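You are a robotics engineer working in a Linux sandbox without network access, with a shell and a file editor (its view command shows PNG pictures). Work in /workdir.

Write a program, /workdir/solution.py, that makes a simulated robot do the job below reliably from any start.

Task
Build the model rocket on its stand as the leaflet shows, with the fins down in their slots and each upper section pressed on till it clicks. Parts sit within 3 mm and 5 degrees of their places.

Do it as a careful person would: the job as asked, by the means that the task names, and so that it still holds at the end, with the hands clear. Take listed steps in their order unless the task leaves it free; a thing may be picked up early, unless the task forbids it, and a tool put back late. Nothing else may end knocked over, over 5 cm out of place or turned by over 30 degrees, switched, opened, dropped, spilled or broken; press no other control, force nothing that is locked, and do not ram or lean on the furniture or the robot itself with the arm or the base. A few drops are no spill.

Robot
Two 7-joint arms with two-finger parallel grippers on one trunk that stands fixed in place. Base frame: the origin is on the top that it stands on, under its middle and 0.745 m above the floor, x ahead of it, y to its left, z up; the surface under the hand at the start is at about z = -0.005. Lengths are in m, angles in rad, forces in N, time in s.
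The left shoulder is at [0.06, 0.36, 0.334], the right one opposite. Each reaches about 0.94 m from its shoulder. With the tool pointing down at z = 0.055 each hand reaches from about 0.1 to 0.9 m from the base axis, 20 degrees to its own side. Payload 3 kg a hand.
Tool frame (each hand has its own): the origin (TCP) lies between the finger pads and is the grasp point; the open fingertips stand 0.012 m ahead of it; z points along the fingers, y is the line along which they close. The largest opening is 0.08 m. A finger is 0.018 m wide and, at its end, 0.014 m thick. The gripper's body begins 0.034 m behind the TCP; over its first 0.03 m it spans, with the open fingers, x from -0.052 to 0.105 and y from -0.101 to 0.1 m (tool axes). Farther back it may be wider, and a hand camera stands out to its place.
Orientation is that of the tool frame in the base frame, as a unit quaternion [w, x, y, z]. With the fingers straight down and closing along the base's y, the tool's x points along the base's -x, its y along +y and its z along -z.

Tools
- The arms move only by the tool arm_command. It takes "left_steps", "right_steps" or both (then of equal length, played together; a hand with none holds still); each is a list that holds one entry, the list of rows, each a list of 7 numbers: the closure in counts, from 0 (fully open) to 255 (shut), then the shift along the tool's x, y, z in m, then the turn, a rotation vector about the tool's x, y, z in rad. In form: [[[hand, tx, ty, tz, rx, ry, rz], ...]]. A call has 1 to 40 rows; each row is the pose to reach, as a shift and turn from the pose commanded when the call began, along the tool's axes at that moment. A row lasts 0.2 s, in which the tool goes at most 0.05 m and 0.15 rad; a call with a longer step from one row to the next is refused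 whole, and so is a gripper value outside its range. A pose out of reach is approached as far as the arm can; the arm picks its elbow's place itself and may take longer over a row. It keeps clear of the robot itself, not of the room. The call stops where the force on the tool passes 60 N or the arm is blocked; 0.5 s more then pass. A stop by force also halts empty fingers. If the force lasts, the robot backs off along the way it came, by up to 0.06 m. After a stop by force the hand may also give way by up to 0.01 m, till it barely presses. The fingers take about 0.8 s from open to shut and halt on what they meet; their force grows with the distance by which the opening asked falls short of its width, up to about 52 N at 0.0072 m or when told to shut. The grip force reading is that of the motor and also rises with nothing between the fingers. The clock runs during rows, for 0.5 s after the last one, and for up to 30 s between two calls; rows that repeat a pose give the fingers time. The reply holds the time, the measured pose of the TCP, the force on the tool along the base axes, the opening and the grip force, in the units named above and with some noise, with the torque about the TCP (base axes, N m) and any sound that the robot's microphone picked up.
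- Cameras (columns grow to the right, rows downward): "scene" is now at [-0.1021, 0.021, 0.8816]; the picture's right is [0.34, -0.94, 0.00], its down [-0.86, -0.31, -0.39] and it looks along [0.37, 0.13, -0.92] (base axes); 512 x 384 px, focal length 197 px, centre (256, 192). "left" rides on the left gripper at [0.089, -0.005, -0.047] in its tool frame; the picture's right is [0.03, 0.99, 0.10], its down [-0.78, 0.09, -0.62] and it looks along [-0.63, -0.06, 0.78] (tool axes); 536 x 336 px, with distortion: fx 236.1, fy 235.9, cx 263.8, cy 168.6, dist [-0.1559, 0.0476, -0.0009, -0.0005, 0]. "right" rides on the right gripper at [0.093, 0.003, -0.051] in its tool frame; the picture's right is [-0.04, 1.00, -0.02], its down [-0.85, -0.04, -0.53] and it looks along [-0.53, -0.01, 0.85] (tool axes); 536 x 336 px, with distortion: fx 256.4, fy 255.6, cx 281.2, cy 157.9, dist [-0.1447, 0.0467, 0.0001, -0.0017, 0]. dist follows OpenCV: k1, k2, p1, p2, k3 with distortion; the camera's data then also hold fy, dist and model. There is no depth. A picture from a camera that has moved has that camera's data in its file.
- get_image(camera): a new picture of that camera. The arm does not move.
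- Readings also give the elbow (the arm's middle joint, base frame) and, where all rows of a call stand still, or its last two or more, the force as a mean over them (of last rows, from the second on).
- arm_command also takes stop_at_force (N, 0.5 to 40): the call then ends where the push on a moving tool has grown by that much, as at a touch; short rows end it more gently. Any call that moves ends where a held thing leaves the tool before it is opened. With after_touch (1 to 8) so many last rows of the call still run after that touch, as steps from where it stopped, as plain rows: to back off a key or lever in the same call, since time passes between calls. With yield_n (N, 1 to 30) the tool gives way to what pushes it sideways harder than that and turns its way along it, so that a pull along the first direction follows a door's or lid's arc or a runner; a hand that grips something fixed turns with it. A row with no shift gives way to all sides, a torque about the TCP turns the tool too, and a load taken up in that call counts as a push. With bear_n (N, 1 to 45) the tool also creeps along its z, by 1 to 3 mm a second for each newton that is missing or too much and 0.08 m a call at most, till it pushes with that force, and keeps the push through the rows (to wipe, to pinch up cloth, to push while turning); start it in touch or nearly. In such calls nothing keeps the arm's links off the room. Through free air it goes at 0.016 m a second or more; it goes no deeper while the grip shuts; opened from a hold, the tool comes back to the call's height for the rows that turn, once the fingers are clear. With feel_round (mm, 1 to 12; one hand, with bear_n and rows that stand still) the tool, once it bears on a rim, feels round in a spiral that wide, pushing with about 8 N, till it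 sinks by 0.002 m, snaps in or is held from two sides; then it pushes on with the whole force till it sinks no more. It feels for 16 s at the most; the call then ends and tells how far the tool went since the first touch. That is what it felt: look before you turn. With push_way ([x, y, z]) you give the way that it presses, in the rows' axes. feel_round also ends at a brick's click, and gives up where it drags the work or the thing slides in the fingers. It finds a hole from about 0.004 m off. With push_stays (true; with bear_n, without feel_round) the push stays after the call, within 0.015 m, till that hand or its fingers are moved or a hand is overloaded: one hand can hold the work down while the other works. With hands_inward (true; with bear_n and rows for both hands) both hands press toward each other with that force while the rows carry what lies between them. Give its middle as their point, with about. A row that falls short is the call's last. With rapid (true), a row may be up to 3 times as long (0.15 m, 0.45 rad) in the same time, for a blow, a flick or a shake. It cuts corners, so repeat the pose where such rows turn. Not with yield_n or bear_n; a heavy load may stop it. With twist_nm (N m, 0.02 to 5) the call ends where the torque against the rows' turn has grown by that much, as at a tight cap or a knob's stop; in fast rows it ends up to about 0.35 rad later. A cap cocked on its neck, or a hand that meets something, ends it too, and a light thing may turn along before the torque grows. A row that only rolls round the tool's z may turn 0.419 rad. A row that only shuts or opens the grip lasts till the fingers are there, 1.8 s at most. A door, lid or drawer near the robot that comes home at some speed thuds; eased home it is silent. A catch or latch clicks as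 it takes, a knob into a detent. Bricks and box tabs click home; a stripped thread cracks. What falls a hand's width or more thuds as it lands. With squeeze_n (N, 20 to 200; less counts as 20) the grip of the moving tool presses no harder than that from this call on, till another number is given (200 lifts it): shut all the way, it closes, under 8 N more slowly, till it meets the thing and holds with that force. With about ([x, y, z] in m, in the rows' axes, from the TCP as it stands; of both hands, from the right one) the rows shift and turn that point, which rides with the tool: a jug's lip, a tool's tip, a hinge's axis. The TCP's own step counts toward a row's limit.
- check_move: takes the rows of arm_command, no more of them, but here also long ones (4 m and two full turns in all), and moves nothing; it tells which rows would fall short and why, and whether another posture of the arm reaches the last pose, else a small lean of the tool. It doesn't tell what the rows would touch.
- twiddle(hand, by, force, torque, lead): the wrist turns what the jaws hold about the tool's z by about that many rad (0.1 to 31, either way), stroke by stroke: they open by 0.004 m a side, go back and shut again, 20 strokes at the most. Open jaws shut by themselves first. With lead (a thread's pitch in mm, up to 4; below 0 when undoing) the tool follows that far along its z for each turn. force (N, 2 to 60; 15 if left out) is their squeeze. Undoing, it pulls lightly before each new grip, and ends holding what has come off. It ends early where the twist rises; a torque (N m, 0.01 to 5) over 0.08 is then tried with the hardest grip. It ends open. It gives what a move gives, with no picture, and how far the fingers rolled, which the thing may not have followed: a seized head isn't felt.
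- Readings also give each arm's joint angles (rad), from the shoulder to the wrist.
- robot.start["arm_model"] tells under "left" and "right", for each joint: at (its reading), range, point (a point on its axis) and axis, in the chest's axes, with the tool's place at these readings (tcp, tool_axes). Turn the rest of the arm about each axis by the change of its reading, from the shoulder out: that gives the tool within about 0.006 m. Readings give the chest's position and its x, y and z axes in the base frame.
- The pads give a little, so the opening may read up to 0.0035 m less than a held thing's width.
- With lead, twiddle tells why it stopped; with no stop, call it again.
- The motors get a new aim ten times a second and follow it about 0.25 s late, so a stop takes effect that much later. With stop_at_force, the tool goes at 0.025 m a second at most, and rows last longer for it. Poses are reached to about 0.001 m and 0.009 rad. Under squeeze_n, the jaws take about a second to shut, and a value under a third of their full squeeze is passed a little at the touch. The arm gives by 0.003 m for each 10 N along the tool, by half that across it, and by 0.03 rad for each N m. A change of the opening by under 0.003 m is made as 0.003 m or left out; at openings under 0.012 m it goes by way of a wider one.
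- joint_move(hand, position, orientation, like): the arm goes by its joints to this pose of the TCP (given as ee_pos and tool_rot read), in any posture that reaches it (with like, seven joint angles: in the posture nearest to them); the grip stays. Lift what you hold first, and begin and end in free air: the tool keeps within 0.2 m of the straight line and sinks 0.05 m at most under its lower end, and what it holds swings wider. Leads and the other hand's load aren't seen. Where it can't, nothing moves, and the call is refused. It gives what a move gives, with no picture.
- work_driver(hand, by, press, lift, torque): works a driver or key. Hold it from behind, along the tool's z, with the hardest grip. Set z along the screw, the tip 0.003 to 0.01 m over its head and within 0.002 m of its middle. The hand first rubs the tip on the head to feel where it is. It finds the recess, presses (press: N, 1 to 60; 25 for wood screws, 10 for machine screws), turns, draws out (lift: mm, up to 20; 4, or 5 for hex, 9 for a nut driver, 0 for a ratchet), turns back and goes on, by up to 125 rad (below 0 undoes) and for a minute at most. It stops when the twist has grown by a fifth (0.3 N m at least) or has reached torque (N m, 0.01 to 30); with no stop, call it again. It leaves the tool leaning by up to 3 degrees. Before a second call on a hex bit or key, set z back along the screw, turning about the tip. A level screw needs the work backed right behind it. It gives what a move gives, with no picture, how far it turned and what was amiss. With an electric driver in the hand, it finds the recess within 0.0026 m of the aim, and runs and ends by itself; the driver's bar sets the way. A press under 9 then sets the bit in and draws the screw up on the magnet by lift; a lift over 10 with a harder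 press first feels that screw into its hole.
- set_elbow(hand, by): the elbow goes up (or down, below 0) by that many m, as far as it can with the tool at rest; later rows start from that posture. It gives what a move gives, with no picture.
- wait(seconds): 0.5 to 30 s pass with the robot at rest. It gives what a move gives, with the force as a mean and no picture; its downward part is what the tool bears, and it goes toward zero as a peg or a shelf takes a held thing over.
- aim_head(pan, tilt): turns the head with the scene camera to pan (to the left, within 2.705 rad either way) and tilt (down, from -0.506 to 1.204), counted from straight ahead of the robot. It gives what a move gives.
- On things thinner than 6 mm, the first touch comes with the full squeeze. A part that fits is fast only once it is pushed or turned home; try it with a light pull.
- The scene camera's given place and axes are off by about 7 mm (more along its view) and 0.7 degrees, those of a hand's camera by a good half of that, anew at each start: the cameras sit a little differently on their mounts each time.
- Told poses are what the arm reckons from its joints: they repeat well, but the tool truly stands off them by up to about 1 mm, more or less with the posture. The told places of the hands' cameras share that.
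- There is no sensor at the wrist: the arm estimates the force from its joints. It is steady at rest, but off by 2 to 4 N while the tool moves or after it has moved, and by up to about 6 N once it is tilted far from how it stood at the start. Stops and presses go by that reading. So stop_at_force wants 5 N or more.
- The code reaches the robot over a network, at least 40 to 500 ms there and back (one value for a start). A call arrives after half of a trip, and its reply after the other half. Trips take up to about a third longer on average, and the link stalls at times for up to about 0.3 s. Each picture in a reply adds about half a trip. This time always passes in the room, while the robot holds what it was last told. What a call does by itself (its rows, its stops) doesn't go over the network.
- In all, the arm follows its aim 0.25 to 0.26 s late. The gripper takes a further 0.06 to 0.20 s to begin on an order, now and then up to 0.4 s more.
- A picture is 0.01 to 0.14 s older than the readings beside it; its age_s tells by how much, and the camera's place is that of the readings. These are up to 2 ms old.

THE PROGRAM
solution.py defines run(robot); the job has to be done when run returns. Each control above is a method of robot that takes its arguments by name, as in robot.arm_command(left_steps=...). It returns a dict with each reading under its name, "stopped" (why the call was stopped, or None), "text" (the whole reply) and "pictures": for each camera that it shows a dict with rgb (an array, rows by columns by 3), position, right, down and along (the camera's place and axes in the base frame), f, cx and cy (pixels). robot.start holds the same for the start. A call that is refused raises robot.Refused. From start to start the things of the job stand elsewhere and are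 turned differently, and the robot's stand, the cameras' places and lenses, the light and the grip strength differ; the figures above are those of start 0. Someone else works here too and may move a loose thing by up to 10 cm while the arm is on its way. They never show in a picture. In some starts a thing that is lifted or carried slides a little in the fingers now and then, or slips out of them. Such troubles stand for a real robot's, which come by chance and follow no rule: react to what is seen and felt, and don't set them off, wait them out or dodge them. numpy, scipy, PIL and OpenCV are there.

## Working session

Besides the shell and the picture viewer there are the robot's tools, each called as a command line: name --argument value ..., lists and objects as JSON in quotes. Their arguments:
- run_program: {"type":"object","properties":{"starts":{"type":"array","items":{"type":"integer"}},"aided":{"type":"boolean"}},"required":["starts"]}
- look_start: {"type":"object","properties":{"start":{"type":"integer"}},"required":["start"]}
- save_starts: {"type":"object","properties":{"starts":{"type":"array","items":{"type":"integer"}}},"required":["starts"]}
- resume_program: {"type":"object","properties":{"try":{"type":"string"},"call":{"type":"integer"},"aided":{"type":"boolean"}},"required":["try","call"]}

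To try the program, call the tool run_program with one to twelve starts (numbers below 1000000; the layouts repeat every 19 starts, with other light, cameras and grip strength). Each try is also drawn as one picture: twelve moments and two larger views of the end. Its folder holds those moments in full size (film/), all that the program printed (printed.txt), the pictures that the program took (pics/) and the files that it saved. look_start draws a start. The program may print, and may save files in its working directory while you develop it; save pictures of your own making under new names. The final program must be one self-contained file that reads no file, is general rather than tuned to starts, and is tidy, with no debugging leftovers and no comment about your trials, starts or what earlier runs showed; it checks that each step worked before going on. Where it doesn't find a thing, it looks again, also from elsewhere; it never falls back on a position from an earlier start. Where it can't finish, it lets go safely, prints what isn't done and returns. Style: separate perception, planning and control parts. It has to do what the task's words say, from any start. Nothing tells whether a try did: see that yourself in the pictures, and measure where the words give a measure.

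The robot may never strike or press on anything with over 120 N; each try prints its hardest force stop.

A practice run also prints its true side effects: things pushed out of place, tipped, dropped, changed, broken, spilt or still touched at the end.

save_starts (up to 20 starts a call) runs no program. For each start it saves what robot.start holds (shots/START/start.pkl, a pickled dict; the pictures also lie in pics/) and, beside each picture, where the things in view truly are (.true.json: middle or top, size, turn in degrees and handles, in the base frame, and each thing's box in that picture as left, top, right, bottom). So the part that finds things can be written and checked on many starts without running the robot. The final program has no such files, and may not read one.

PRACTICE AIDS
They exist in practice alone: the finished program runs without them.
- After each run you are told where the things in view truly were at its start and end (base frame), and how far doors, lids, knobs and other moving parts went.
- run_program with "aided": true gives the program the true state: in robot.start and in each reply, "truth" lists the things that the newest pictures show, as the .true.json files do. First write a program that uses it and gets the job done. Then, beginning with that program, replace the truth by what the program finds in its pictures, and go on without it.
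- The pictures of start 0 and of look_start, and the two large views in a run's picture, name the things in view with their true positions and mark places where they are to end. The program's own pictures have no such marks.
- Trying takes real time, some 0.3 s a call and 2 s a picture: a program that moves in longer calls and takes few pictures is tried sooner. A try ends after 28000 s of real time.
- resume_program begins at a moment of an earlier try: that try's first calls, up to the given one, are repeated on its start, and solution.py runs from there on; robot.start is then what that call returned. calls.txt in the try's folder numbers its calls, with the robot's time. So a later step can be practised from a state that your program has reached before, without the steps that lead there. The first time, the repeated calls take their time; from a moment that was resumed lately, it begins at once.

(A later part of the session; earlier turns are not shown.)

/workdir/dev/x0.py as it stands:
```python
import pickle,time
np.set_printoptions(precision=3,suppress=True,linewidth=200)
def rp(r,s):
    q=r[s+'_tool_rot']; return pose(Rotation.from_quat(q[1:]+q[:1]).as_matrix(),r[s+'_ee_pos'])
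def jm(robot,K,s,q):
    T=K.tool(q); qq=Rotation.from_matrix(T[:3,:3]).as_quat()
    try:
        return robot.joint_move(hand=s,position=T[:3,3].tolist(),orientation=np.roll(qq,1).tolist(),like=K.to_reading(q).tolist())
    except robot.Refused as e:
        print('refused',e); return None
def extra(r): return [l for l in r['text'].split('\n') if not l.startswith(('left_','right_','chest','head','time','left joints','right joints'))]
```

```bash
cd /workdir && ls && wc -l src/*.py dev/*.py && ls runs | tail -20 && cat dev/build.sh
```

```text
dev
old
pics
runs
shots
solution.py
src
start0
v
    15 src/00_head.py
   118 src/10_geometry.py
   160 src/20_shapes.py
   196 src/21_models.py
   174 src/22_views.py
    56 src/23_calib.py
   124 src/24_fit.py
   231 src/25_find.py
   167 src/26_scene.py
    96 src/40_kin.py
   280 src/42_space.py
   379 src/44_plan.py
   167 src/60_arm.py
   177 src/64_body.py
   393 src/70_job.py
   141 dev/cal.py
    83 dev/collect.py
    12 dev/drop.py
    48 dev/e1.py
    72 dev/ex.py
    16 dev/fz.py
   423 dev/k.py
    43 dev/lib0.py
    56 dev/load.py
    11 dev/mont.py
     7 dev/r0.py
    26 dev/r1.py
    18 dev/selfm.py
     9 dev/show.py
     4 dev/sub.py
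    10 dev/t1.py
    19 dev/t2.py
     9 dev/t3.py
    14 dev/t4.py
    18 dev/t5.py
     9 dev/t6.py
    16 dev/t7.py
     6 dev/t8.py
    10 dev/t9.py
    24 dev/tc.py
    36 dev/th.py
    46 dev/tp.py
    13 dev/tq.py
    16 dev/tr.py
   128 dev/trace.py
    10 dev/ts.py
     6 dev/tt.py
    11 dev/tv.py
    15 dev/ty.py
    11 dev/x0.py
    11 dev/z.py
    14 dev/zoom.py
  4154 total
010_start0
011_start0
011_start4
012_start0
013_start0
014_start0
016_start0
016_start3
017_start1
017_start2
017_start4
017_start5
017_start6
017_start7
017_start8
017_start9
018_start1
018_start11
018_start13
018_start6
#!/bin/bash
# usage: dev/build.sh extra files...
cd /workdir
{ cat src/*.py; if [ $# -gt 0 ]; then cat dev/x0.py; echo; sed -n '/^def tile/,/imwrite/p' dev/load.py; cat "$@"; fi; } > solution.py
python3 -c "exec(open('/workdir/solution.py').read())"
```

```bash
cd /workdir && cat src/70_job.py
```

```text
# ======================================================================================
# CONTROL: joining a held part to the rocket
# ======================================================================================

class Joiner:
    """Brings the part in an arm's hand from above its place down into the rocket."""

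    PECKS = 25
    ENTRY = 0.0065   # a part that sinks that far past the rim of its base has entered

    def __init__(self, body, arm, station):
        self.body, self.scene, self.arm, self.load = body, body.scene, arm, arm.load
        self.kind, self.planned = PARTS[arm.load.name], station.part
        self.depth = JOINTS[self.kind].depth * MM * self.scene.size
        self.base = self.scene.base(self.kind)

    @property
    def mouth(self):
        """The part's pose as it is about to enter."""
        return raised(self.scene.seat(self.kind, self.planned, self.base), self.depth)

    def tool_over(self, gap):
        return raised(self.mouth, gap) @ inv(self.load.seen.pose)

    def offset(self, tool):
        """Where the part's foot is from the mouth, for that pose of the tool."""
        return (tool @ self.load.seen.pose - self.mouth)[:3, 3]

    def sight(self, views):
        """Adds a view and refits the base in all of them; False if they do not show the rocket."""
        views.append(self.body.look(self.arm))
        shown = self.scene.track(STAND.name, views)
        self.base = self.scene.base(self.kind, views)
        return shown

    def line_up(self, sure):
        """Brings the part close over the mouth; sure tells that the rocket has just been seen."""
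        views = []
        for gap in (0.018, 0.005):
            if not self.arm.move(self.tool_over(gap), stop_at_force=8):
                raise Moved(STAND.name)
            shown = self.sight(views)
            glimpse = len(views) == 1 and len(Trace(views[0], self.scene.rocket).points) < 80
            if not (shown or sure or glimpse):
                raise Moved(STAND.name)
            if angle_between(self.mouth[:3, 0], self.planned[:3, 0]) > 0.15:
                raise Shifted(CAN.name)

    def miss_in_touch(self):
        """How far the part is off sideways while it rests on the rim, which settles how far off the camera it is."""
        views = []
        self.sight(views)
        offset, ray = self.offset(views[0].tool), unit(self.mouth[:3, 3] - views[0].eye)
        return (offset - ray * ray[2] * offset[2] / (ray[2] ** 2 + 0.13)) * [1, 1, 0]

    def enter(self):
        """Lowers the part gently; where it lands on the rim, lifts it and tries the next likeliest spot."""
        arm, play = self.arm, (0.4 if self.kind is FIN else 1.4) * MM
        spots = lattice([4 * play, 4 * play, 0], play / 3)
        belief = (1 + (norm(spots) / play) ** 2) ** -2.0
        target, goal = spots[0], self.tool_over(0)
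        for _ in range(self.PECKS):
            arm.move(raised(goal, 0.003))
            arm.move(raised(goal, -self.ENTRY), speed=0.006, stop_at_force=6 if self.kind is FIN else 11)
            if self.offset(arm.tool)[2] < -0.6 * self.ENTRY:
                return
            miss = self.miss_in_touch()
            belief *= 1 - 0.9 * np.exp(-(norm(spots - miss) / play) ** 4)
            foot = (self.offset(arm.aim) + 0.8 * (target - miss) - target) * [1, 1, 0]
            target = spots[(np.exp(-(cdist(spots, spots) / play) ** 2) @ belief).argmax()]
            goal = shift(foot + target) @ self.tool_over(0)
            arm.move(raised(arm.aim, 0.003))
        raise Trouble(f"{self.load.name} does not go in")

    def lower(self):
        """Guides the part down till it stops."""
        for force in (8, 10, 12):
            way = self.depth + self.offset(self.arm.aim)[2] + 0.008
            if self.arm.move(raised(self.arm.aim, -way), speed=0.01, stop_at_force=force):
                raise Moved(STAND.name)
            if self.depth + self.offset(self.arm.tool)[2] < 0.0035:
                return

    def back_out(self):
        self.arm.move(raised(self.arm.aim, max(HOVER - self.offset(self.arm.aim)[2], 0.01)), speed=0.04)


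def press(arm):
    """Pushes down harder and harder till something clicks; False if nothing does."""
    clicks = arm.clicks
    for force in (20, 32, 40):
        if arm.move(raised(arm.aim, -0.018), speed=0.006, stop_at_force=force) or arm.clicks > clicks:
            return arm.clicks > clicks
    touch, resting = arm.aim, arm.force[2]
    for depth in np.arange(5, 19) * MM:
        if not arm.move(raised(touch, -depth), speed=0.01) or arm.clicks > clicks or arm.force[2] - resting > 48:
            break
    arm.move(touch, speed=0.03)
    return arm.clicks > clicks


# ======================================================================================
# CONTROL: handling the parts
# ======================================================================================

class Handler:
    """Takes, carries, fits and leaves single parts."""

    def __init__(self, body):
        self.body, self.arms, self.scene, self.planner = body, body.arms, body.scene, body.planner

    def reach(self, name, station):
        """Brings the open hand to the station, keeping the thing in view on the way; returns the arm."""
        arm, planned = self.arms[station.side], self.scene.things[name]
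        arm.grip(station.hold.opening)
        self.body.travel(arm, station.back)
        if not arm.reaches(station.tool):
            raise Trouble(f"the {arm.side} arm does not reach {name}")
        views = []
        for back in (0.035, 0.0):
            views.append(arm.look())
            if not self.scene.track(name, views):
                raise Moved(name)
            now = self.scene.things[name].pose
            goal = (now if planned.kind is FIN else aligned(now, planned.pose)) @ inv(planned.pose) @ station.tool
            if (abs(to_step(inv(station.tool) @ goal)) > [0.008] * 3 + [0.12] * 3).any():
                raise Shifted(name)
            short = max(back, 0.002 * station.hold.by_edges)
            arm.move(*[goal @ shift(0, 0, -way) for way in (back + 0.03, short)], stop_at_force=8)
            if norm((arm.tool - goal)[:3, 3]) > short + 0.003:
                raise Trouble(f"the hand has met something before {name}")
        if station.hold.by_edges:
            arm.move(raised(arm.aim, -0.013), speed=0.005, stop_at_force=6)
            arm.move(raised(arm.aim, 0.0008))
        return arm

    def close_on(self, arm, name, hold, part):
        """Shuts the fingers on the part and returns it as their load."""
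        arm.grip(0.0)
        if abs(arm.width - hold.width + MM) > 2 * MM + 0.1 * hold.width:
            arm.grip(hold.opening)
            raise Trouble(f"the fingers have not closed on {name}")
        part = between_pads(part.at(inv(arm.tool) @ part.pose), hold)
        return Load(name, hold, part, part)

    def take(self, name, station):
        """Grips the part, lifts it and sees how it lies in the fingers; returns the arm."""
        arm = self.reach(name, station)
        arm.load = self.close_on(arm, name, station.hold, self.scene.things[name])
        del self.scene.things[name]
        arm.move(raised(arm.aim, 0.015), speed=0.03)
        arm.move(raised(arm.aim, HOVER + 0.005))
        self.body.look(arm)
        return arm

    def hand_over(self, giver, berth):
        """Passes a fin that is held by its edges to the other hand, which takes it by its faces."""
        name, taker = giver.load.name, self.arms[other(giver.side)]
        stations = self.planner.exchange(giver.side, name, giver.load.true_hold, berth)
        if stations is None:
            raise Trouble(f"{name} cannot be passed from hand to hand")
        giving, taking = stations
        self.body.travel(giver, giving.high)
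        self.body.look(giver)
        if hands_apart(giver.load.true_hold, taking.hold) < 0.003:
            raise Trouble(f"{name} has slid too far for the other hand")
        giver.move(giving.part @ giver.load.true_hold.pose)
        taker.grip(taking.hold.opening)
        self.body.steer(taker, taking.back)
        if not taker.move(taking.tool, stop_at_force=8):
            self.planner.failures.append(taking)
            raise Trouble(f"the {taker.side} hand does not get to {name}")
        taker.load, giver.load, hold = self.close_on(taker, name, taking.hold, giver.held), None, giver.load.hold
        giver.grip(hold.opening)
        giver.move(giver.aim @ shift(0, 0, -STAND_OFF))
        self.body.look(taker)
        return taker

    def carry(self, arm, berth):
        """Brings the held part over one of the berth's poses and returns that station."""
        load = arm.load
        for _ in range(4):
            station = self.planner.place(arm.side, load.name, load.true_hold, berth, arm.q)
            if station is None:
                break
            self.body.travel(arm, station.high)
            self.body.look(arm)
            slid = (abs(to_step(load.seen.pose @ station.hold.pose)) > [0.004] * 3 + [0.06] * 3).any()
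            if not slid and arm.reaches(station.tool):
                return station
            if not slid:
                self.planner.failures.append(station)
        raise Trouble(f"{load.name} cannot be brought there as it is held")

    def join(self, arm):
        """Fits the held part into the rocket, pressing it on if it is one that clicks, and lets go."""
        kind, clicks, sure = PARTS[arm.load.name], arm.clicks, False
        self.body.rise(arm)
        for last in (False, False, False, True):
            joiner = Joiner(self.body, arm, self.carry(arm, self.planner.berth(kind)))
            try:
                joiner.line_up(sure)
                joiner.enter()
                joiner.lower()
                break
            except Dropped:
                raise
            except Trouble as trouble:
                joiner.back_out()
                if last or not isinstance(trouble, (Moved, Shifted)):
                    raise
                print(f"Looking again: {trouble}.")
                if isinstance(trouble, Moved):
                    self.body.rise(arm)
                    self.scene.lose(STAND.name)
                    self.body.search(STAND.name)
                    sure = True
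        if JOINTS[kind].clicks and arm.clicks == clicks:
            press(arm)
        self.let_go(arm)

    def put_down(self, arm, berth):
        station = self.carry(arm, berth)
        arm.move(raised(station.tool, 0.008), stop_at_force=8)
        arm.move(raised(station.tool, -0.01), speed=0.008, stop_at_force=5)
        self.let_go(arm)

    def let_go(self, arm):
        """Opens the fingers and draws the hand back. The part is noted where it was held."""
        load = arm.load
        self.scene.things[load.name], arm.load = arm.held, None
        arm.grip(load.hold.opening)
        self.body.draw_back(arm)

    def free_hands(self):
        """Gets the hands clear after a failure: a part that one still holds goes onto the table."""
        for arm in sorted(self.arms.values(), key=lambda arm: arm.load is not None):
            if arm.load is None:
                self.body.draw_back(arm)
            else:
                name = arm.load.name
                poses = self.planner.resting_poses(name, PARTS[name].rests, arm.tool[:3, 3])
                self.put_down(arm, Berth(poses.reshape(-1, 4, 4)))

    def push_home(self, name, station):
        """Pushes down a part that sits too high or has not clicked."""
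        arm = self.reach(name, station)
        clicks = arm.clicks
        if station.hold.width:
            arm.grip(0.0)
        arm.move(raised(arm.aim, -0.06), speed=0.01, stop_at_force=12)
        if JOINTS[PARTS[name]].clicks and arm.clicks == clicks:
            press(arm)
        arm.grip(station.hold.opening)
        self.body.draw_back(arm)

    def turn_can(self, station, angle):
        """Turns the fin can on its pin, with the fins that it has."""
        arm, scene = self.reach(STAND.name, station), self.scene
        self.close_on(arm, CAN.name, station.hold, scene.base(FIN))
        before, axis = arm.tool, shift(scene.rocket.pose[:3, 3])
        turns = turn("z", np.linspace(0, angle, int(abs(angle) / 0.06) + 2)[1:])
        arm.play(axis @ turns @ inv(axis) @ arm.aim, stop_at_force=15)
        turned_by = bearing(arm.tool[:3, 0]) - bearing(before[:3, 0])
        scene.things[STAND.name] = scene.rocket.at(scene.rocket.pose @ turn("z", turned_by))
        arm.grip(station.hold.opening)
        self.body.draw_back(arm)
        if not scene.track(STAND.name, [arm.look()]):
            raise Moved(STAND.name)


# ======================================================================================
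# CONTROL: the job
# ======================================================================================

class Builder:
    """Builds the rocket part by part, in the leaflet's order."""

    STEPS = 14            # the most that are spent on one part
    SEATED = 0.0022       # a part that is seen less high over its place is down

    def __init__(self, robot):
        self.body = Body(robot)
        self.scene, self.planner, self.handler = self.body.scene, self.body.planner, Handler(self.body)
        self.station = None   # where the present step began

    @property
    def clicks(self):
        return sum(arm.clicks for arm in self.body.arms.values())

    def build(self):
        self.body.explore()
        for kind in PARTS.values():
            self.planner.failures.clear()
            clicks = self.clicks
            if not any(self.guarded(self.step, kind, clicks) for _ in range(self.STEPS)):
                raise Stuck(f"the {kind.name} could not be fitted")

    def guarded(self, action, *arguments):
        """Runs the action and takes note of what goes wrong in it."""
        self.station = None
        try:
            return action(*arguments)
        except Trouble as trouble:
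            print(f"Trying again: {trouble}.")
            if isinstance(trouble, Dropped):
                arm, name = trouble.arm, trouble.arm.load.name
                self.scene.things[name], arm.load = arm.held, None
                if not self.scene.over_seat(name):
                    self.scene.lose(name)
            elif isinstance(trouble, Moved):
                self.scene.lose(trouble.name)
            elif self.station and not isinstance(trouble, Shifted):
                self.planner.failures.append(self.station)
            return False

    def step(self, kind, former_clicks):
        """Does the next thing toward fitting a part of that kind; True once it is in the rocket."""
        self.handler.free_hands()
        names = self.scene.loose(kind)
        for name in (STAND.name, *names):
            self.body.search(name)
        for name in filter(self.scene.over_seat, names):
            return self.confirm(name, self.clicks > former_clicks)
        stroke = kind is FIN and self.planner.can_turn()
        if stroke:
            self.station = stroke[0]
            self.handler.turn_can(*stroke)
        else:
            self.bring(names, self.planner.berth(kind))
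        return False

    def bring(self, names, berth):
        """Brings one of the parts to the berth, if need be from hand to hand; else to a better spot on the table."""
        planner, handler = self.planner, self.handler
        stations = {planner.pick(name, berth): name for name in names}
        if not any(stations) and names[0] in FINS:
            stations = {planner.visit(name, edge_holds(self.scene.size)): name for name in names}
        self.station = cheapest(stations)
        if self.station:
            arm = handler.take(stations[self.station], self.station)
            return handler.join(handler.hand_over(arm, berth) if self.station.hold.by_edges else arm)
        for name in names:
            stopover = planner.stopover(name, berth)
            self.station = stopover and planner.pick(name, stopover)
            if self.station:
                return handler.put_down(handler.take(name, self.station), stopover)
        raise Stuck(f"no hand can bring {names[0]} to its place")

    def inspect(self, name):
        """Looks for the part on the rocket; its height over its place."""
        scene, part, views = self.scene, self.scene.things[name], []
        target = part.at(scene.seat(part.kind, part.pose)).middle
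        for count in (1, 2):
            views += self.body.look_at(target, 0.19, count, lambda way: way[2] < 0.85 and (
                part.kind is not FIN or abs(way @ part.pose[:3, 1]) > 0.35), views)
            if not views:
                raise Trouble(f"no hand gets a view of {name}")
            shown = scene.track(STAND.name, views)
            found = scene.on_rocket(name, views)
            if found:
                scene.things[name], height = found
                return height
        raise Moved(name if shown else STAND.name)

    def confirm(self, name, clicked):
        """Whether a part that was let go is down and fast in the rocket; if it is not, it gets a push."""
        if self.inspect(name) < self.SEATED and (clicked or not JOINTS[PARTS[name]].clicks):
            self.scene.build_in(name)
            return True
        self.station = self.planner.visit(name, pushing_holds(self.scene.things[name]))
        if self.station is None:
            raise Trouble(f"no hand can push {name} home")
        self.handler.push_home(name, self.station)
        return False

    def withdraw(self):
        self.handler.free_hands()
        for arm in self.body.arms.values():
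            self.body.park(arm)
        return True


def run(robot):
    builder = Builder(robot)
    try:
        builder.build()
        print("The rocket is built.")
    except (Trouble, Stuck) as trouble:
        left = [name for name in PARTS if name not in builder.scene.built]
        print(f"Not done: {', '.join(left)} not fitted, as {trouble}.")
    if not any(builder.guarded(builder.withdraw) for _ in range(3)):
        print("Not done: the hands are not clear.")
```

```bash
cd /workdir && cat src/44_plan.py
```

```text
# ======================================================================================
# PLANNING: how to hold a part, where to take it from and where to leave it
# ======================================================================================

TICK = np.radians(10)
ROUND = turn("z", np.arange(36) * TICK)
FINGERTIP = 0.012   # the fingertips stand that far ahead of the tool's origin
STAND_OFF = 0.075   # the open hand comes and goes that far along its fingers
HOVER = 0.04        # a held part comes and goes that far above where it is free

# Where the left hand's camera looks over the table from, at which spot, and its roll.
SURVEY = (((0.5, 0.12, 0.58), (0.48, 0.1), 0), ((0.3, 0.04, 0.48), (0.22, 0.08), -1.57),
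          ((0.42, 0.35, 0.58), (0.47, 0.3), 0.6), ((0.36, 0.6, 0.55), (0.36, 0.55), 0))


@dataclasses.dataclass(eq=False)
class Hold:
    """The tool's pose in the frame of a part, the part's width there and the opening to use."""

    pose: np.ndarray
    width: float
    opening: float
    cost: float = 0.0
    by_edges: bool = False


@dataclasses.dataclass(eq=False)
class Berth:
    """Poses in which a part may be left, each with a cost, and from how far above it comes."""

    poses: np.ndarray
    costs: np.ndarray = 0.0
    rise: float = HOVER


@dataclasses.dataclass(eq=False)
class Station:
    """A hand holds a part at that pose; its postures at the stand-off and at the hover."""

    side: str
    hold: Hold
    part: np.ndarray
    back: np.ndarray
    high: np.ndarray
    cost: float = 0.0

    @property
    def tool(self):
        return self.part @ self.hold.pose


# For each kind: the best lean of the fingers from the part's downward axis in degrees, and places
# for the middle of the pads as (x, z, width) in mm, the best first.
GRIPS = {CAN: (0, [(0, 38, 42), (0, 24, 42)]),
         FIN: (8, [(24, 26, 4.1), (30, 21, 4.1)]),
         TUBE: (-65, [(0, 46, 42), (0, 26, 42), (0, 64, 42)]),
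         BAY: (-65, [(0, 13, 42), (0, 50, 32)]),
         CONE: (-72, [(0, 14, 32), (0, 33, 31)])}


@functools.lru_cache(maxsize=20)
def holds(kind, size):
    """The ways to hold a part, the best first."""
    best_lean, places = GRIPS[kind]
    body, found = solids_of(Thing(kind, np.eye(4), size)), []
    # How the tool lies at the pads' place: as usual; else the other way round, or by the fingertips.
    manners = [(shift(0, 0, -3 * MM), 0),
               (shift(0, 0, -3 * MM) @ turn("z", np.pi), 2.5) if kind is FIN else (shift(0, 0, -7.5 * MM), 1.5)]
    for (rank, (x, z, width)), change, (manner, extra) in itertools.product(
            enumerate(places), range(-180, 180, 10), manners):
        T = shift(mm([x, 0, z]) * size) @ turn("y", np.radians(180 + best_lean + change)) @ manner
        if all((solid.distance(carry(T, HAND_BALLS)) > HAND_BALLS[:, 3] + 2 * MM).all() for solid in body):
            foot_hidden = best_lean + change > 30
            cost, width = 0.7 * rank + min(abs(change) / 35, 2) + extra + 1.5 * foot_hidden, width * MM * size
            found += [Hold(T, width, width + 0.022, cost), Hold(T, width, width + 0.011, cost + 0.8)]
    return sorted(found, key=lambda hold: hold.cost)


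@functools.lru_cache(maxsize=2)
def edge_holds(size):
    """The ways to hold a fin that lies flat, by two of its edges, that leave its faces to the other hand."""
    found = []
    for rest, (place, width, across, rank), side, lean in itertools.product(
            FIN.rests[1:], (((5, 0, 20), 40, 0, 0), ((25.3, 0, 8), 50.7, 2, 1)), (1, -1), (0, .3, -.3, .6, -.6)):
        fin = at_rest(FIN, rest, size)
        lowest = frame(-UP, side * fin.pose[:3, across], (*fin.place(*place)[:2, 3], 0.0045))
        T = inv(fin.pose) @ lowest @ turn("y", lean) @ shift(0.008 * np.sign(lean), 0, -FINGERTIP)
        width, cost = width * MM * size, rank + 2 * abs(lean)
        found += [Hold(T, width, width + 0.018, cost, True), Hold(T, width, width + 0.008, cost + 0.8, True)]
    return [hold for hold in found if second_holds(hold, size)]


def second_holds(first, size):
    """The holds on a fin that keep clear of the hand that has the first one."""
    return [second for second in holds(FIN, size)[:40] if hands_apart(first, second) > 0.008]


def pushing_holds(part):
    """The ways to push a part down: as it is carried or, better, with the fingertips on a round part's top."""
    found = holds(part.kind, part.size)[:30]
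    if part.kind is not FIN:
        radius, height = part.kind.shape.side[-1] * part.size
        top, apart = shift(0, 0, height + FINGERTIP + 0.006), max(0.0, 2 * radius - 0.012)
        found += [Hold(top @ turn("y", np.pi + lean), 0.0, apart, 10 * abs(lean) - 2) for lean in (0, 0.15, -0.15)]
    return found


def turning_holds(size):
    """The ways to hold the fin can by its spigot, with the lowest corners of the pads just over the fins."""
    return [Hold(shift(0, 0, (50 * size + 9 * np.cos(lean) + 9 * abs(np.sin(lean))) * MM) @ turn("y", np.pi + lean)
                 @ shift(0, 0, -3 * MM), 0.036 * size, 0.036 * size + 0.018, abs(lean))
            for lean in (0, -0.3, 0.3, -0.6, 0.6, -0.9)]


def hands_apart(first, second):
    """The gap between two open hands that have those holds on one part."""
    a, b = (np.c_[carry(hold.pose, hand_balls(hold.opening)), hand_balls(0)[:, 3]] for hold in (first, second))
    return (cdist(a[:, :3], b[:, :3]) - a[:, 3:] - b[:, 3]).min()


def between_pads(part, hold):
    """A part that is given in the tool frame, as it lies once the pads have centred it."""
    spin = np.eye(4) if part.kind is FIN else inv(aligned(part.pose, inv(hold.pose))) @ part.pose
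    slip = to_step(part.pose @ inv(spin) @ hold.pose) * [1, 0, 1, 0, 1, 0]
    return part.at(from_step(slip) @ inv(hold.pose) @ spin)


def spins(part):
    """The turns of a part about its axis, in degrees, that make no difference to a hand."""
    if part.kind is FIN:
        return np.zeros(1)
    if part.stands_round:
        return np.arange(0, 360, 10)
    downward = np.degrees(bearing(-part.pose[2]))
    return downward + np.add.outer([0, 180], np.arange(-20, 21, 5)).ravel()


def same_poses(part):
    return part.pose @ turn("z", np.radians(spins(part)))


def shortfall(value, wanted):
    return np.maximum(0, 1 - value / wanted) ** 2


def cheapest(stations):
    return min(filter(None, stations), key=lambda station: station.cost, default=None)


class Planner:
    """Chooses holds, postures and viewpoints for the scene as it is known."""

    AWKWARD = 3.0   # a fin that costs that much more than at the best is worth turning the can for

    def __init__(self, scene, kins):
        self.scene, self.kins, self.failures = scene, kins, []
        self.trunk = trunk_solids([kin.shoulder for kin in kins.values()])

    def parking(self, side):
        mirror = self.kins[side].mirror
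        return np.array([-1.5 * mirror, -0.25, 0, -1.9, 0, 1.65, 0.78 * mirror])

    def space(self, side, opening, without=None, load=None, other_arm=None):
        """The arm's free space; load is a part in the tool frame. By default the other arm is parked."""
        scene, mate = self.scene, other(side)
        things = [thing for name, thing in scene.things.items() if name != without]
        things += [thing for name, thing in scene.lost.items() if name == STAND.name]
        solids = sum((solids_of(thing) for thing in things + scene.leaflets + scene.clutter), self.trunk)
        other_arm = other_arm or arm_obstacle(self.kins[mate], self.parking(mate))
        hand = np.vstack([hand_balls(opening)] + ([load_balls(load)] if load else []))
        return Space(self.kins[side], solids, other_arm, scene.floor, scene.yard, hand)

    def wary(self, space):
        """That space, less the room that the rocket may take if somebody shifts it."""
        rocket, space = {**self.scene.lost, **self.scene.things}.get(STAND.name), copy.copy(space)
        if rocket:
            space.solids = space.solids + [Solid(rocket.pose, (0, 0, np.ptp(rocket.corners[:, 2])), 0.12)]
        return space

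    def fenced(self, space, ends):
        """That space for a load on its way between two postures: low, and over what is known to be table."""
        scene, space, tcps = self.scene, copy.copy(space), space.kin.tool(ends)[:, :3, 3]
        ground = np.vstack([tcps] + [thing.middle for thing in [*scene.things.values(), *scene.leaflets]]) * [1, 1, 0]
        posts = np.vstack(box((-0.05, 0.05), (-0.05, 0.05), (-1, tcps[:, 2].max() + 0.12)))
        space.fence = ConvexHull((ground[:, None] + posts).reshape(-1, 3)).equations
        return space

    def survey_postures(self, side, mount):
        """For each shot of the survey, the postures that take it."""
        kin, flip = self.kins[side], -self.kins[side].mirror
        for eye, target, roll in SURVEY[::flip]:
            eye, target = np.array([eye, (*target, 0)]) * [1, flip, 1]
            camera = frame(target - eye, heading(flip * roll + np.pi / 2), eye)
            yield kin.postures((camera @ inv(mount))[None], 60, 0.15)[0]

    def lookouts(self, side, mount, target, distance, suits, loaded):
        """Postures from which the hand's camera sees the target past any load, along a way that suits."""
        cameras, aside = [], turn("y", [-0.45, 0.45] if loaded else [0])
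        for slope, angle in itertools.product((0.75, 1.0, 1.25), np.arange(12) * np.pi / 6):
            way = heading(angle) * np.cos(slope) + UP * np.sin(slope)
            eye = target + way * distance
            if suits(way) and self.scene.open_to(target, eye):
                cameras.append(frame(-way, heading(angle - np.pi / 2), eye) @ aside)
        return self.kins[side].postures(np.reshape(cameras, (-1, 4, 4)) @ inv(mount), 24, 0.25)[0]

    def stations(self, side, name, hold, poses, rise, other_arm=None, near=None):
        """For each pose of the part, the cost to take or leave it there, and the two postures for that."""
        kin, space = self.kins[side], self.space(side, hold.opening, name, other_arm=other_arm)
        costs, postures = np.full(len(poses), np.inf), np.zeros((len(poses), 2, 7))
        height = space.table_clearance(poses @ hold.pose)
        chosen = np.flatnonzero(height > 1.2 * MM)
        tools = poses[chosen] @ hold.pose
        legs = np.array([[tools @ shift(0, 0, -STAND_OFF * share), raised(tools, rise * share)]
                         for share in (0, 0.3, 0.6, 1)])
        room = space.hand_clearance(legs, table=False).min((0, 1))
        free = room > 1.5 * MM
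        if not free.any():
            return costs, postures
        q, index = kin.postures(tools[free], 28 if len(poses) > 12 else 50, 0.12)
        index = np.flatnonzero(free)[index]
        ends = kin.follow(np.array([q, q]), legs[-1][:, index], 3)
        slack = np.minimum(kin.slack(q), kin.slack(ends).min(0))
        sweep = (norm(ends - q) / [[STAND_OFF], [rise]]).max(0)
        cost = (4 * shortfall(slack, 0.6) + 0.15 * np.maximum(sweep - 3, 0) + 2 * shortfall(room[index], 0.012)
                + shortfall(height[chosen[index]], 0.005) + 0.05 * np.sum(q[:, [2, 4]] ** 2, 1))
        cost += 0 if near is None else 0.4 * norm(q - near)
        order = [i for i in np.lexsort((cost, index)) if slack[i] > 0.1 and sweep[i] < 11]
        order = [i for n, i in enumerate(order) if n < 10 or index[order[n - 10]] != index[i]]
        gaps = space.link_clearance(np.vstack([q[order], *ends[:, order]])).reshape(3, -1).min(0)
        for i, gap in zip(order, gaps):
            total, j = cost[i] + 2 * shortfall(gap, 0.03), chosen[index[i]]
            if gap > 0 and total < costs[j]:
                costs[j], postures[j] = total, ends[:, i]
        return costs, postures

    def taking(self, side, name, hold):
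        return self.stations(side, name, hold, same_poses(self.scene.things[name]), HOVER + 0.02)

    def leaving(self, side, name, hold, berth):
        return self.stations(side, name, hold, berth.poses, berth.rise)

    def berth(self, kind):
        """The places in the rocket for a part of that kind."""
        joint, seats = JOINTS[kind], self.scene.seats(kind)
        poses, costs = seats if kind is FIN else shift(seats[0, :3, 3]) @ ROUND, 0.0
        if kind is CAN:
            costs = np.tile(self.slot_costs(poses).reshape(3, -1).sum(0), 3)
        return Berth(poses, costs - np.min(costs), HOVER + joint.depth * MM + 0.04 * joint.clicks)

    def slot_costs(self, can_poses):
        """For poses of the can, how much harder than at the best it is to bring a fin to its first slot."""
        size, joint = self.scene.size, JOINTS[FIN]
        seats = can_poses @ shift(mm(joint.seat) * size)
        fins = [name for name in self.scene.loose(FIN) if name in self.scene.things]
        costs = np.full(len(seats), 20.0)
        for hold, side in itertools.product(holds(FIN, size)[:20], SIDES):
            base = hold.cost + min([self.taking(side, name, hold)[0][0] for name in fins] + [6])
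            worth = costs > base + 0.7
            if worth.any():
                later = self.stations(side, STAND.name, hold, seats[worth], HOVER + joint.depth * MM)[0]
                costs[worth] = np.minimum(costs[worth], base + later)
        costs -= costs.min()
        return np.minimum(costs, self.AWKWARD + 0.15 * (costs - self.AWKWARD))

    def can_turn(self):
        """A station at the fitted can and an angle to turn it by, if every free slot is awkward; else None."""
        can = self.scene.base(FIN)
        costs = self.slot_costs(can.pose @ ROUND)
        slots = [round(bearing(can.local(seat[:3, 3])) / TICK) for seat in self.scene.seats(FIN)]
        costs = np.array([np.roll(costs, -slot) for slot in slots])
        angles = wrap(np.arange(len(ROUND)) * TICK)
        angle = angles[(2 * costs.min(0) + costs.sum(0) + 0.5 * abs(angles)).argmin()]
        if costs[:, 0].min() < self.AWKWARD or not angle:
            return None
        strokes = dict(stroke for hold, side in itertools.product(turning_holds(can.size), SIDES)
                       for stroke in self.strokes(side, hold, can.pose @ ROUND, angle))
        return (cheapest(strokes), strokes[cheapest(strokes)]) if strokes else None

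    def strokes(self, side, hold, poses, angle):
        """The best stations from which the hand can turn the can, each with how much of the angle it gets through."""
        costs, postures = self.stations(side, None, hold, poses, HOVER)
        angles = np.linspace(0, angle, round(abs(angle) / TICK) + 1)
        for i in np.flatnonzero(costs < min(costs.min() + 3, 99)):
            tools = poses[i] @ turn("z", angles) @ hold.pose
            count = len(self.space(side, hold.opening).run(postures[i, 1], tools, 2 * MM, 0.15))
            if count > 1:
                cost = hold.cost + costs[i] + 4 * abs(angle - angles[count - 1]) + self.dislike(side, tools[0])
                yield Station(side, hold, poses[i], *postures[i], cost), angles[count - 1]

    def pick(self, name, berth):
        """The station to take the part from so that it can be left in the berth, or None."""
        part, best, best_cost = self.scene.things[name], None, np.inf
        for hold, side in itertools.product(holds(part.kind, part.size), SIDES):
            base = hold.cost + self.penalty(side, hold)
            if base + 0.3 > best_cost:
                continue
            costs, postures = self.taking(side, name, hold)
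            if base + costs.min() < best_cost:
                later = self.leaving(side, name, hold, berth)[0]
                costs = base + costs + [(later + np.roll(berth.costs, round(spin / 10))).min()
                                        for spin in spins(part)]
                i = costs.argmin()
                if costs[i] < best_cost:
                    best, best_cost = Station(side, hold, same_poses(part)[i], *postures[i], costs[i]), costs[i]
        return best

    def penalty(self, side, hold):
        """What a choice costs for being like those that have failed."""
        return sum(1 + 3 * np.exp(-norm(to_step(inv(hold.pose) @ failed.hold.pose) * np.repeat([50, 2], 3)))
                   for failed in self.failures if failed.side == side)

    def place(self, side, name, hold, berth, near=None):
        """The station to leave a part in the berth with that hold, if possible near that posture; or None."""
        costs, postures = self.stations(side, name, hold, berth.poses, berth.rise, near=near)
        costs = costs + berth.costs + hold.cost + [self.dislike(side, T @ hold.pose) for T in berth.poses]
        i = costs.argmin()
        return Station(side, hold, berth.poses[i], *postures[i], costs[i]) if np.isfinite(costs[i]) else None

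    def dislike(self, side, tool):
        """What a tool pose costs for being near those that have failed."""
        return sum(6 * np.exp(-norm(to_step(inv(tool) @ failed.tool) * np.repeat([20, 2], 3)))
                   for failed in self.failures if failed.side == side)

    def visit(self, name, choice):
        """The station at the part, where it is, with one of the holds; or None."""
        berth = Berth(same_poses(self.scene.things[name]))
        return cheapest(self.place(side, name, hold, berth) for hold, side in itertools.product(choice, SIDES))

    def exchange(self, side, name, hold, berth):
        """Stations in mid-air at which the hand gives its fin to the other, which is to bring it to the berth."""
        mate, kin = other(side), self.kins[side]
        turns = Rotation.create_group("I").as_matrix()
        poses = np.array([pose(R, (x, 0, 0.4)) for R in turns for x in (0.33, 0.45)])
        costs, postures = self.stations(side, name, hold, poses, HOVER)
        seconds = second_holds(hold, self.scene.size)
        for second in sorted(seconds[:16], key=lambda second: second.cost + self.penalty(mate, second)
                             + min(self.leaving(mate, name, second, berth)[0].min(), 8)):
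            totals = costs + self.stations(mate, name, second, poses, HOVER)[0]
            for i in np.argsort(totals)[:min(5, np.isfinite(totals).sum())]:
                giver = arm_obstacle(kin, kin.follow(postures[i, 1], poses[i] @ hold.pose), hold.width)
                cost, ends = self.stations(mate, name, second, poses[i:i + 1], 0.001, giver)
                if np.isfinite(cost[0]):
                    return Station(side, hold, poses[i], *postures[i]), Station(mate, second, poses[i], *ends[0])
        return None

    def free_spots(self, name, near):
        """A few places on the table with room all round, between that point and the stand."""
        scene = self.scene
        grid = level_grid(scene.yard + [[-0.08], [0.08]], scene.floor, 0.02).reshape(-1, 3)
        room = np.min([solid.distance(grid + UP * 0.02) for solid in self.space("left", 0, name).solids], 0)
        way = norm(grid - near) + norm(grid[:, :2] - scene.yard.mean(0))
        free = (room > 0.06) & (grid[:, 0] > 0.1)
        return thin_out(grid[free], (np.minimum(room, 0.12) - 0.1 * way)[free], 0.1)[:4]

    def resting_poses(self, name, rests, near):
        """Poses of a part on the free table; those in one row are the same to a hand."""
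        kind = PARTS[name]
        resting = [shift(spot) @ yaw @ at_rest(kind, rest, self.scene.size).pose
                   for spot in self.free_spots(name, near) for rest in rests for yaw in ROUND[::3]]
        return np.reshape(resting, (-1, 1, 4, 4)) @ (ROUND[:1] if kind is FIN else ROUND[::18])

    def stopover(self, name, berth):
        """A berth on the table that the part can be brought to, and from there to the given one; or None."""
        part = self.scene.things[name]
        poses = self.resting_poses(name, part.kind.rests[:1], part.middle)
        costs, limit = np.full((2, len(poses)), np.inf), np.inf
        for hold, side in itertools.product(holds(part.kind, part.size), SIDES):
            if hold.cost > limit or not len(poses):
                break
            ends = np.array([self.taking(side, name, hold)[0].min() + self.penalty(side, hold),
                             self.leaving(side, name, hold, berth)[0].min()]) + hold.cost
            if (ends < np.median(costs, 1)).any():
                there = self.leaving(side, name, hold, Berth(poses.reshape(-1, 4, 4)))[0]
                costs = np.minimum(costs, ends[:, None] + there.reshape(len(poses), -1).min(1))
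                if np.isfinite(costs.sum(0).min()):
                    limit = min(limit, hold.cost + 0.7)
        return Berth(poses[costs.sum(0).argmin()]) if np.isfinite(limit) else None
```

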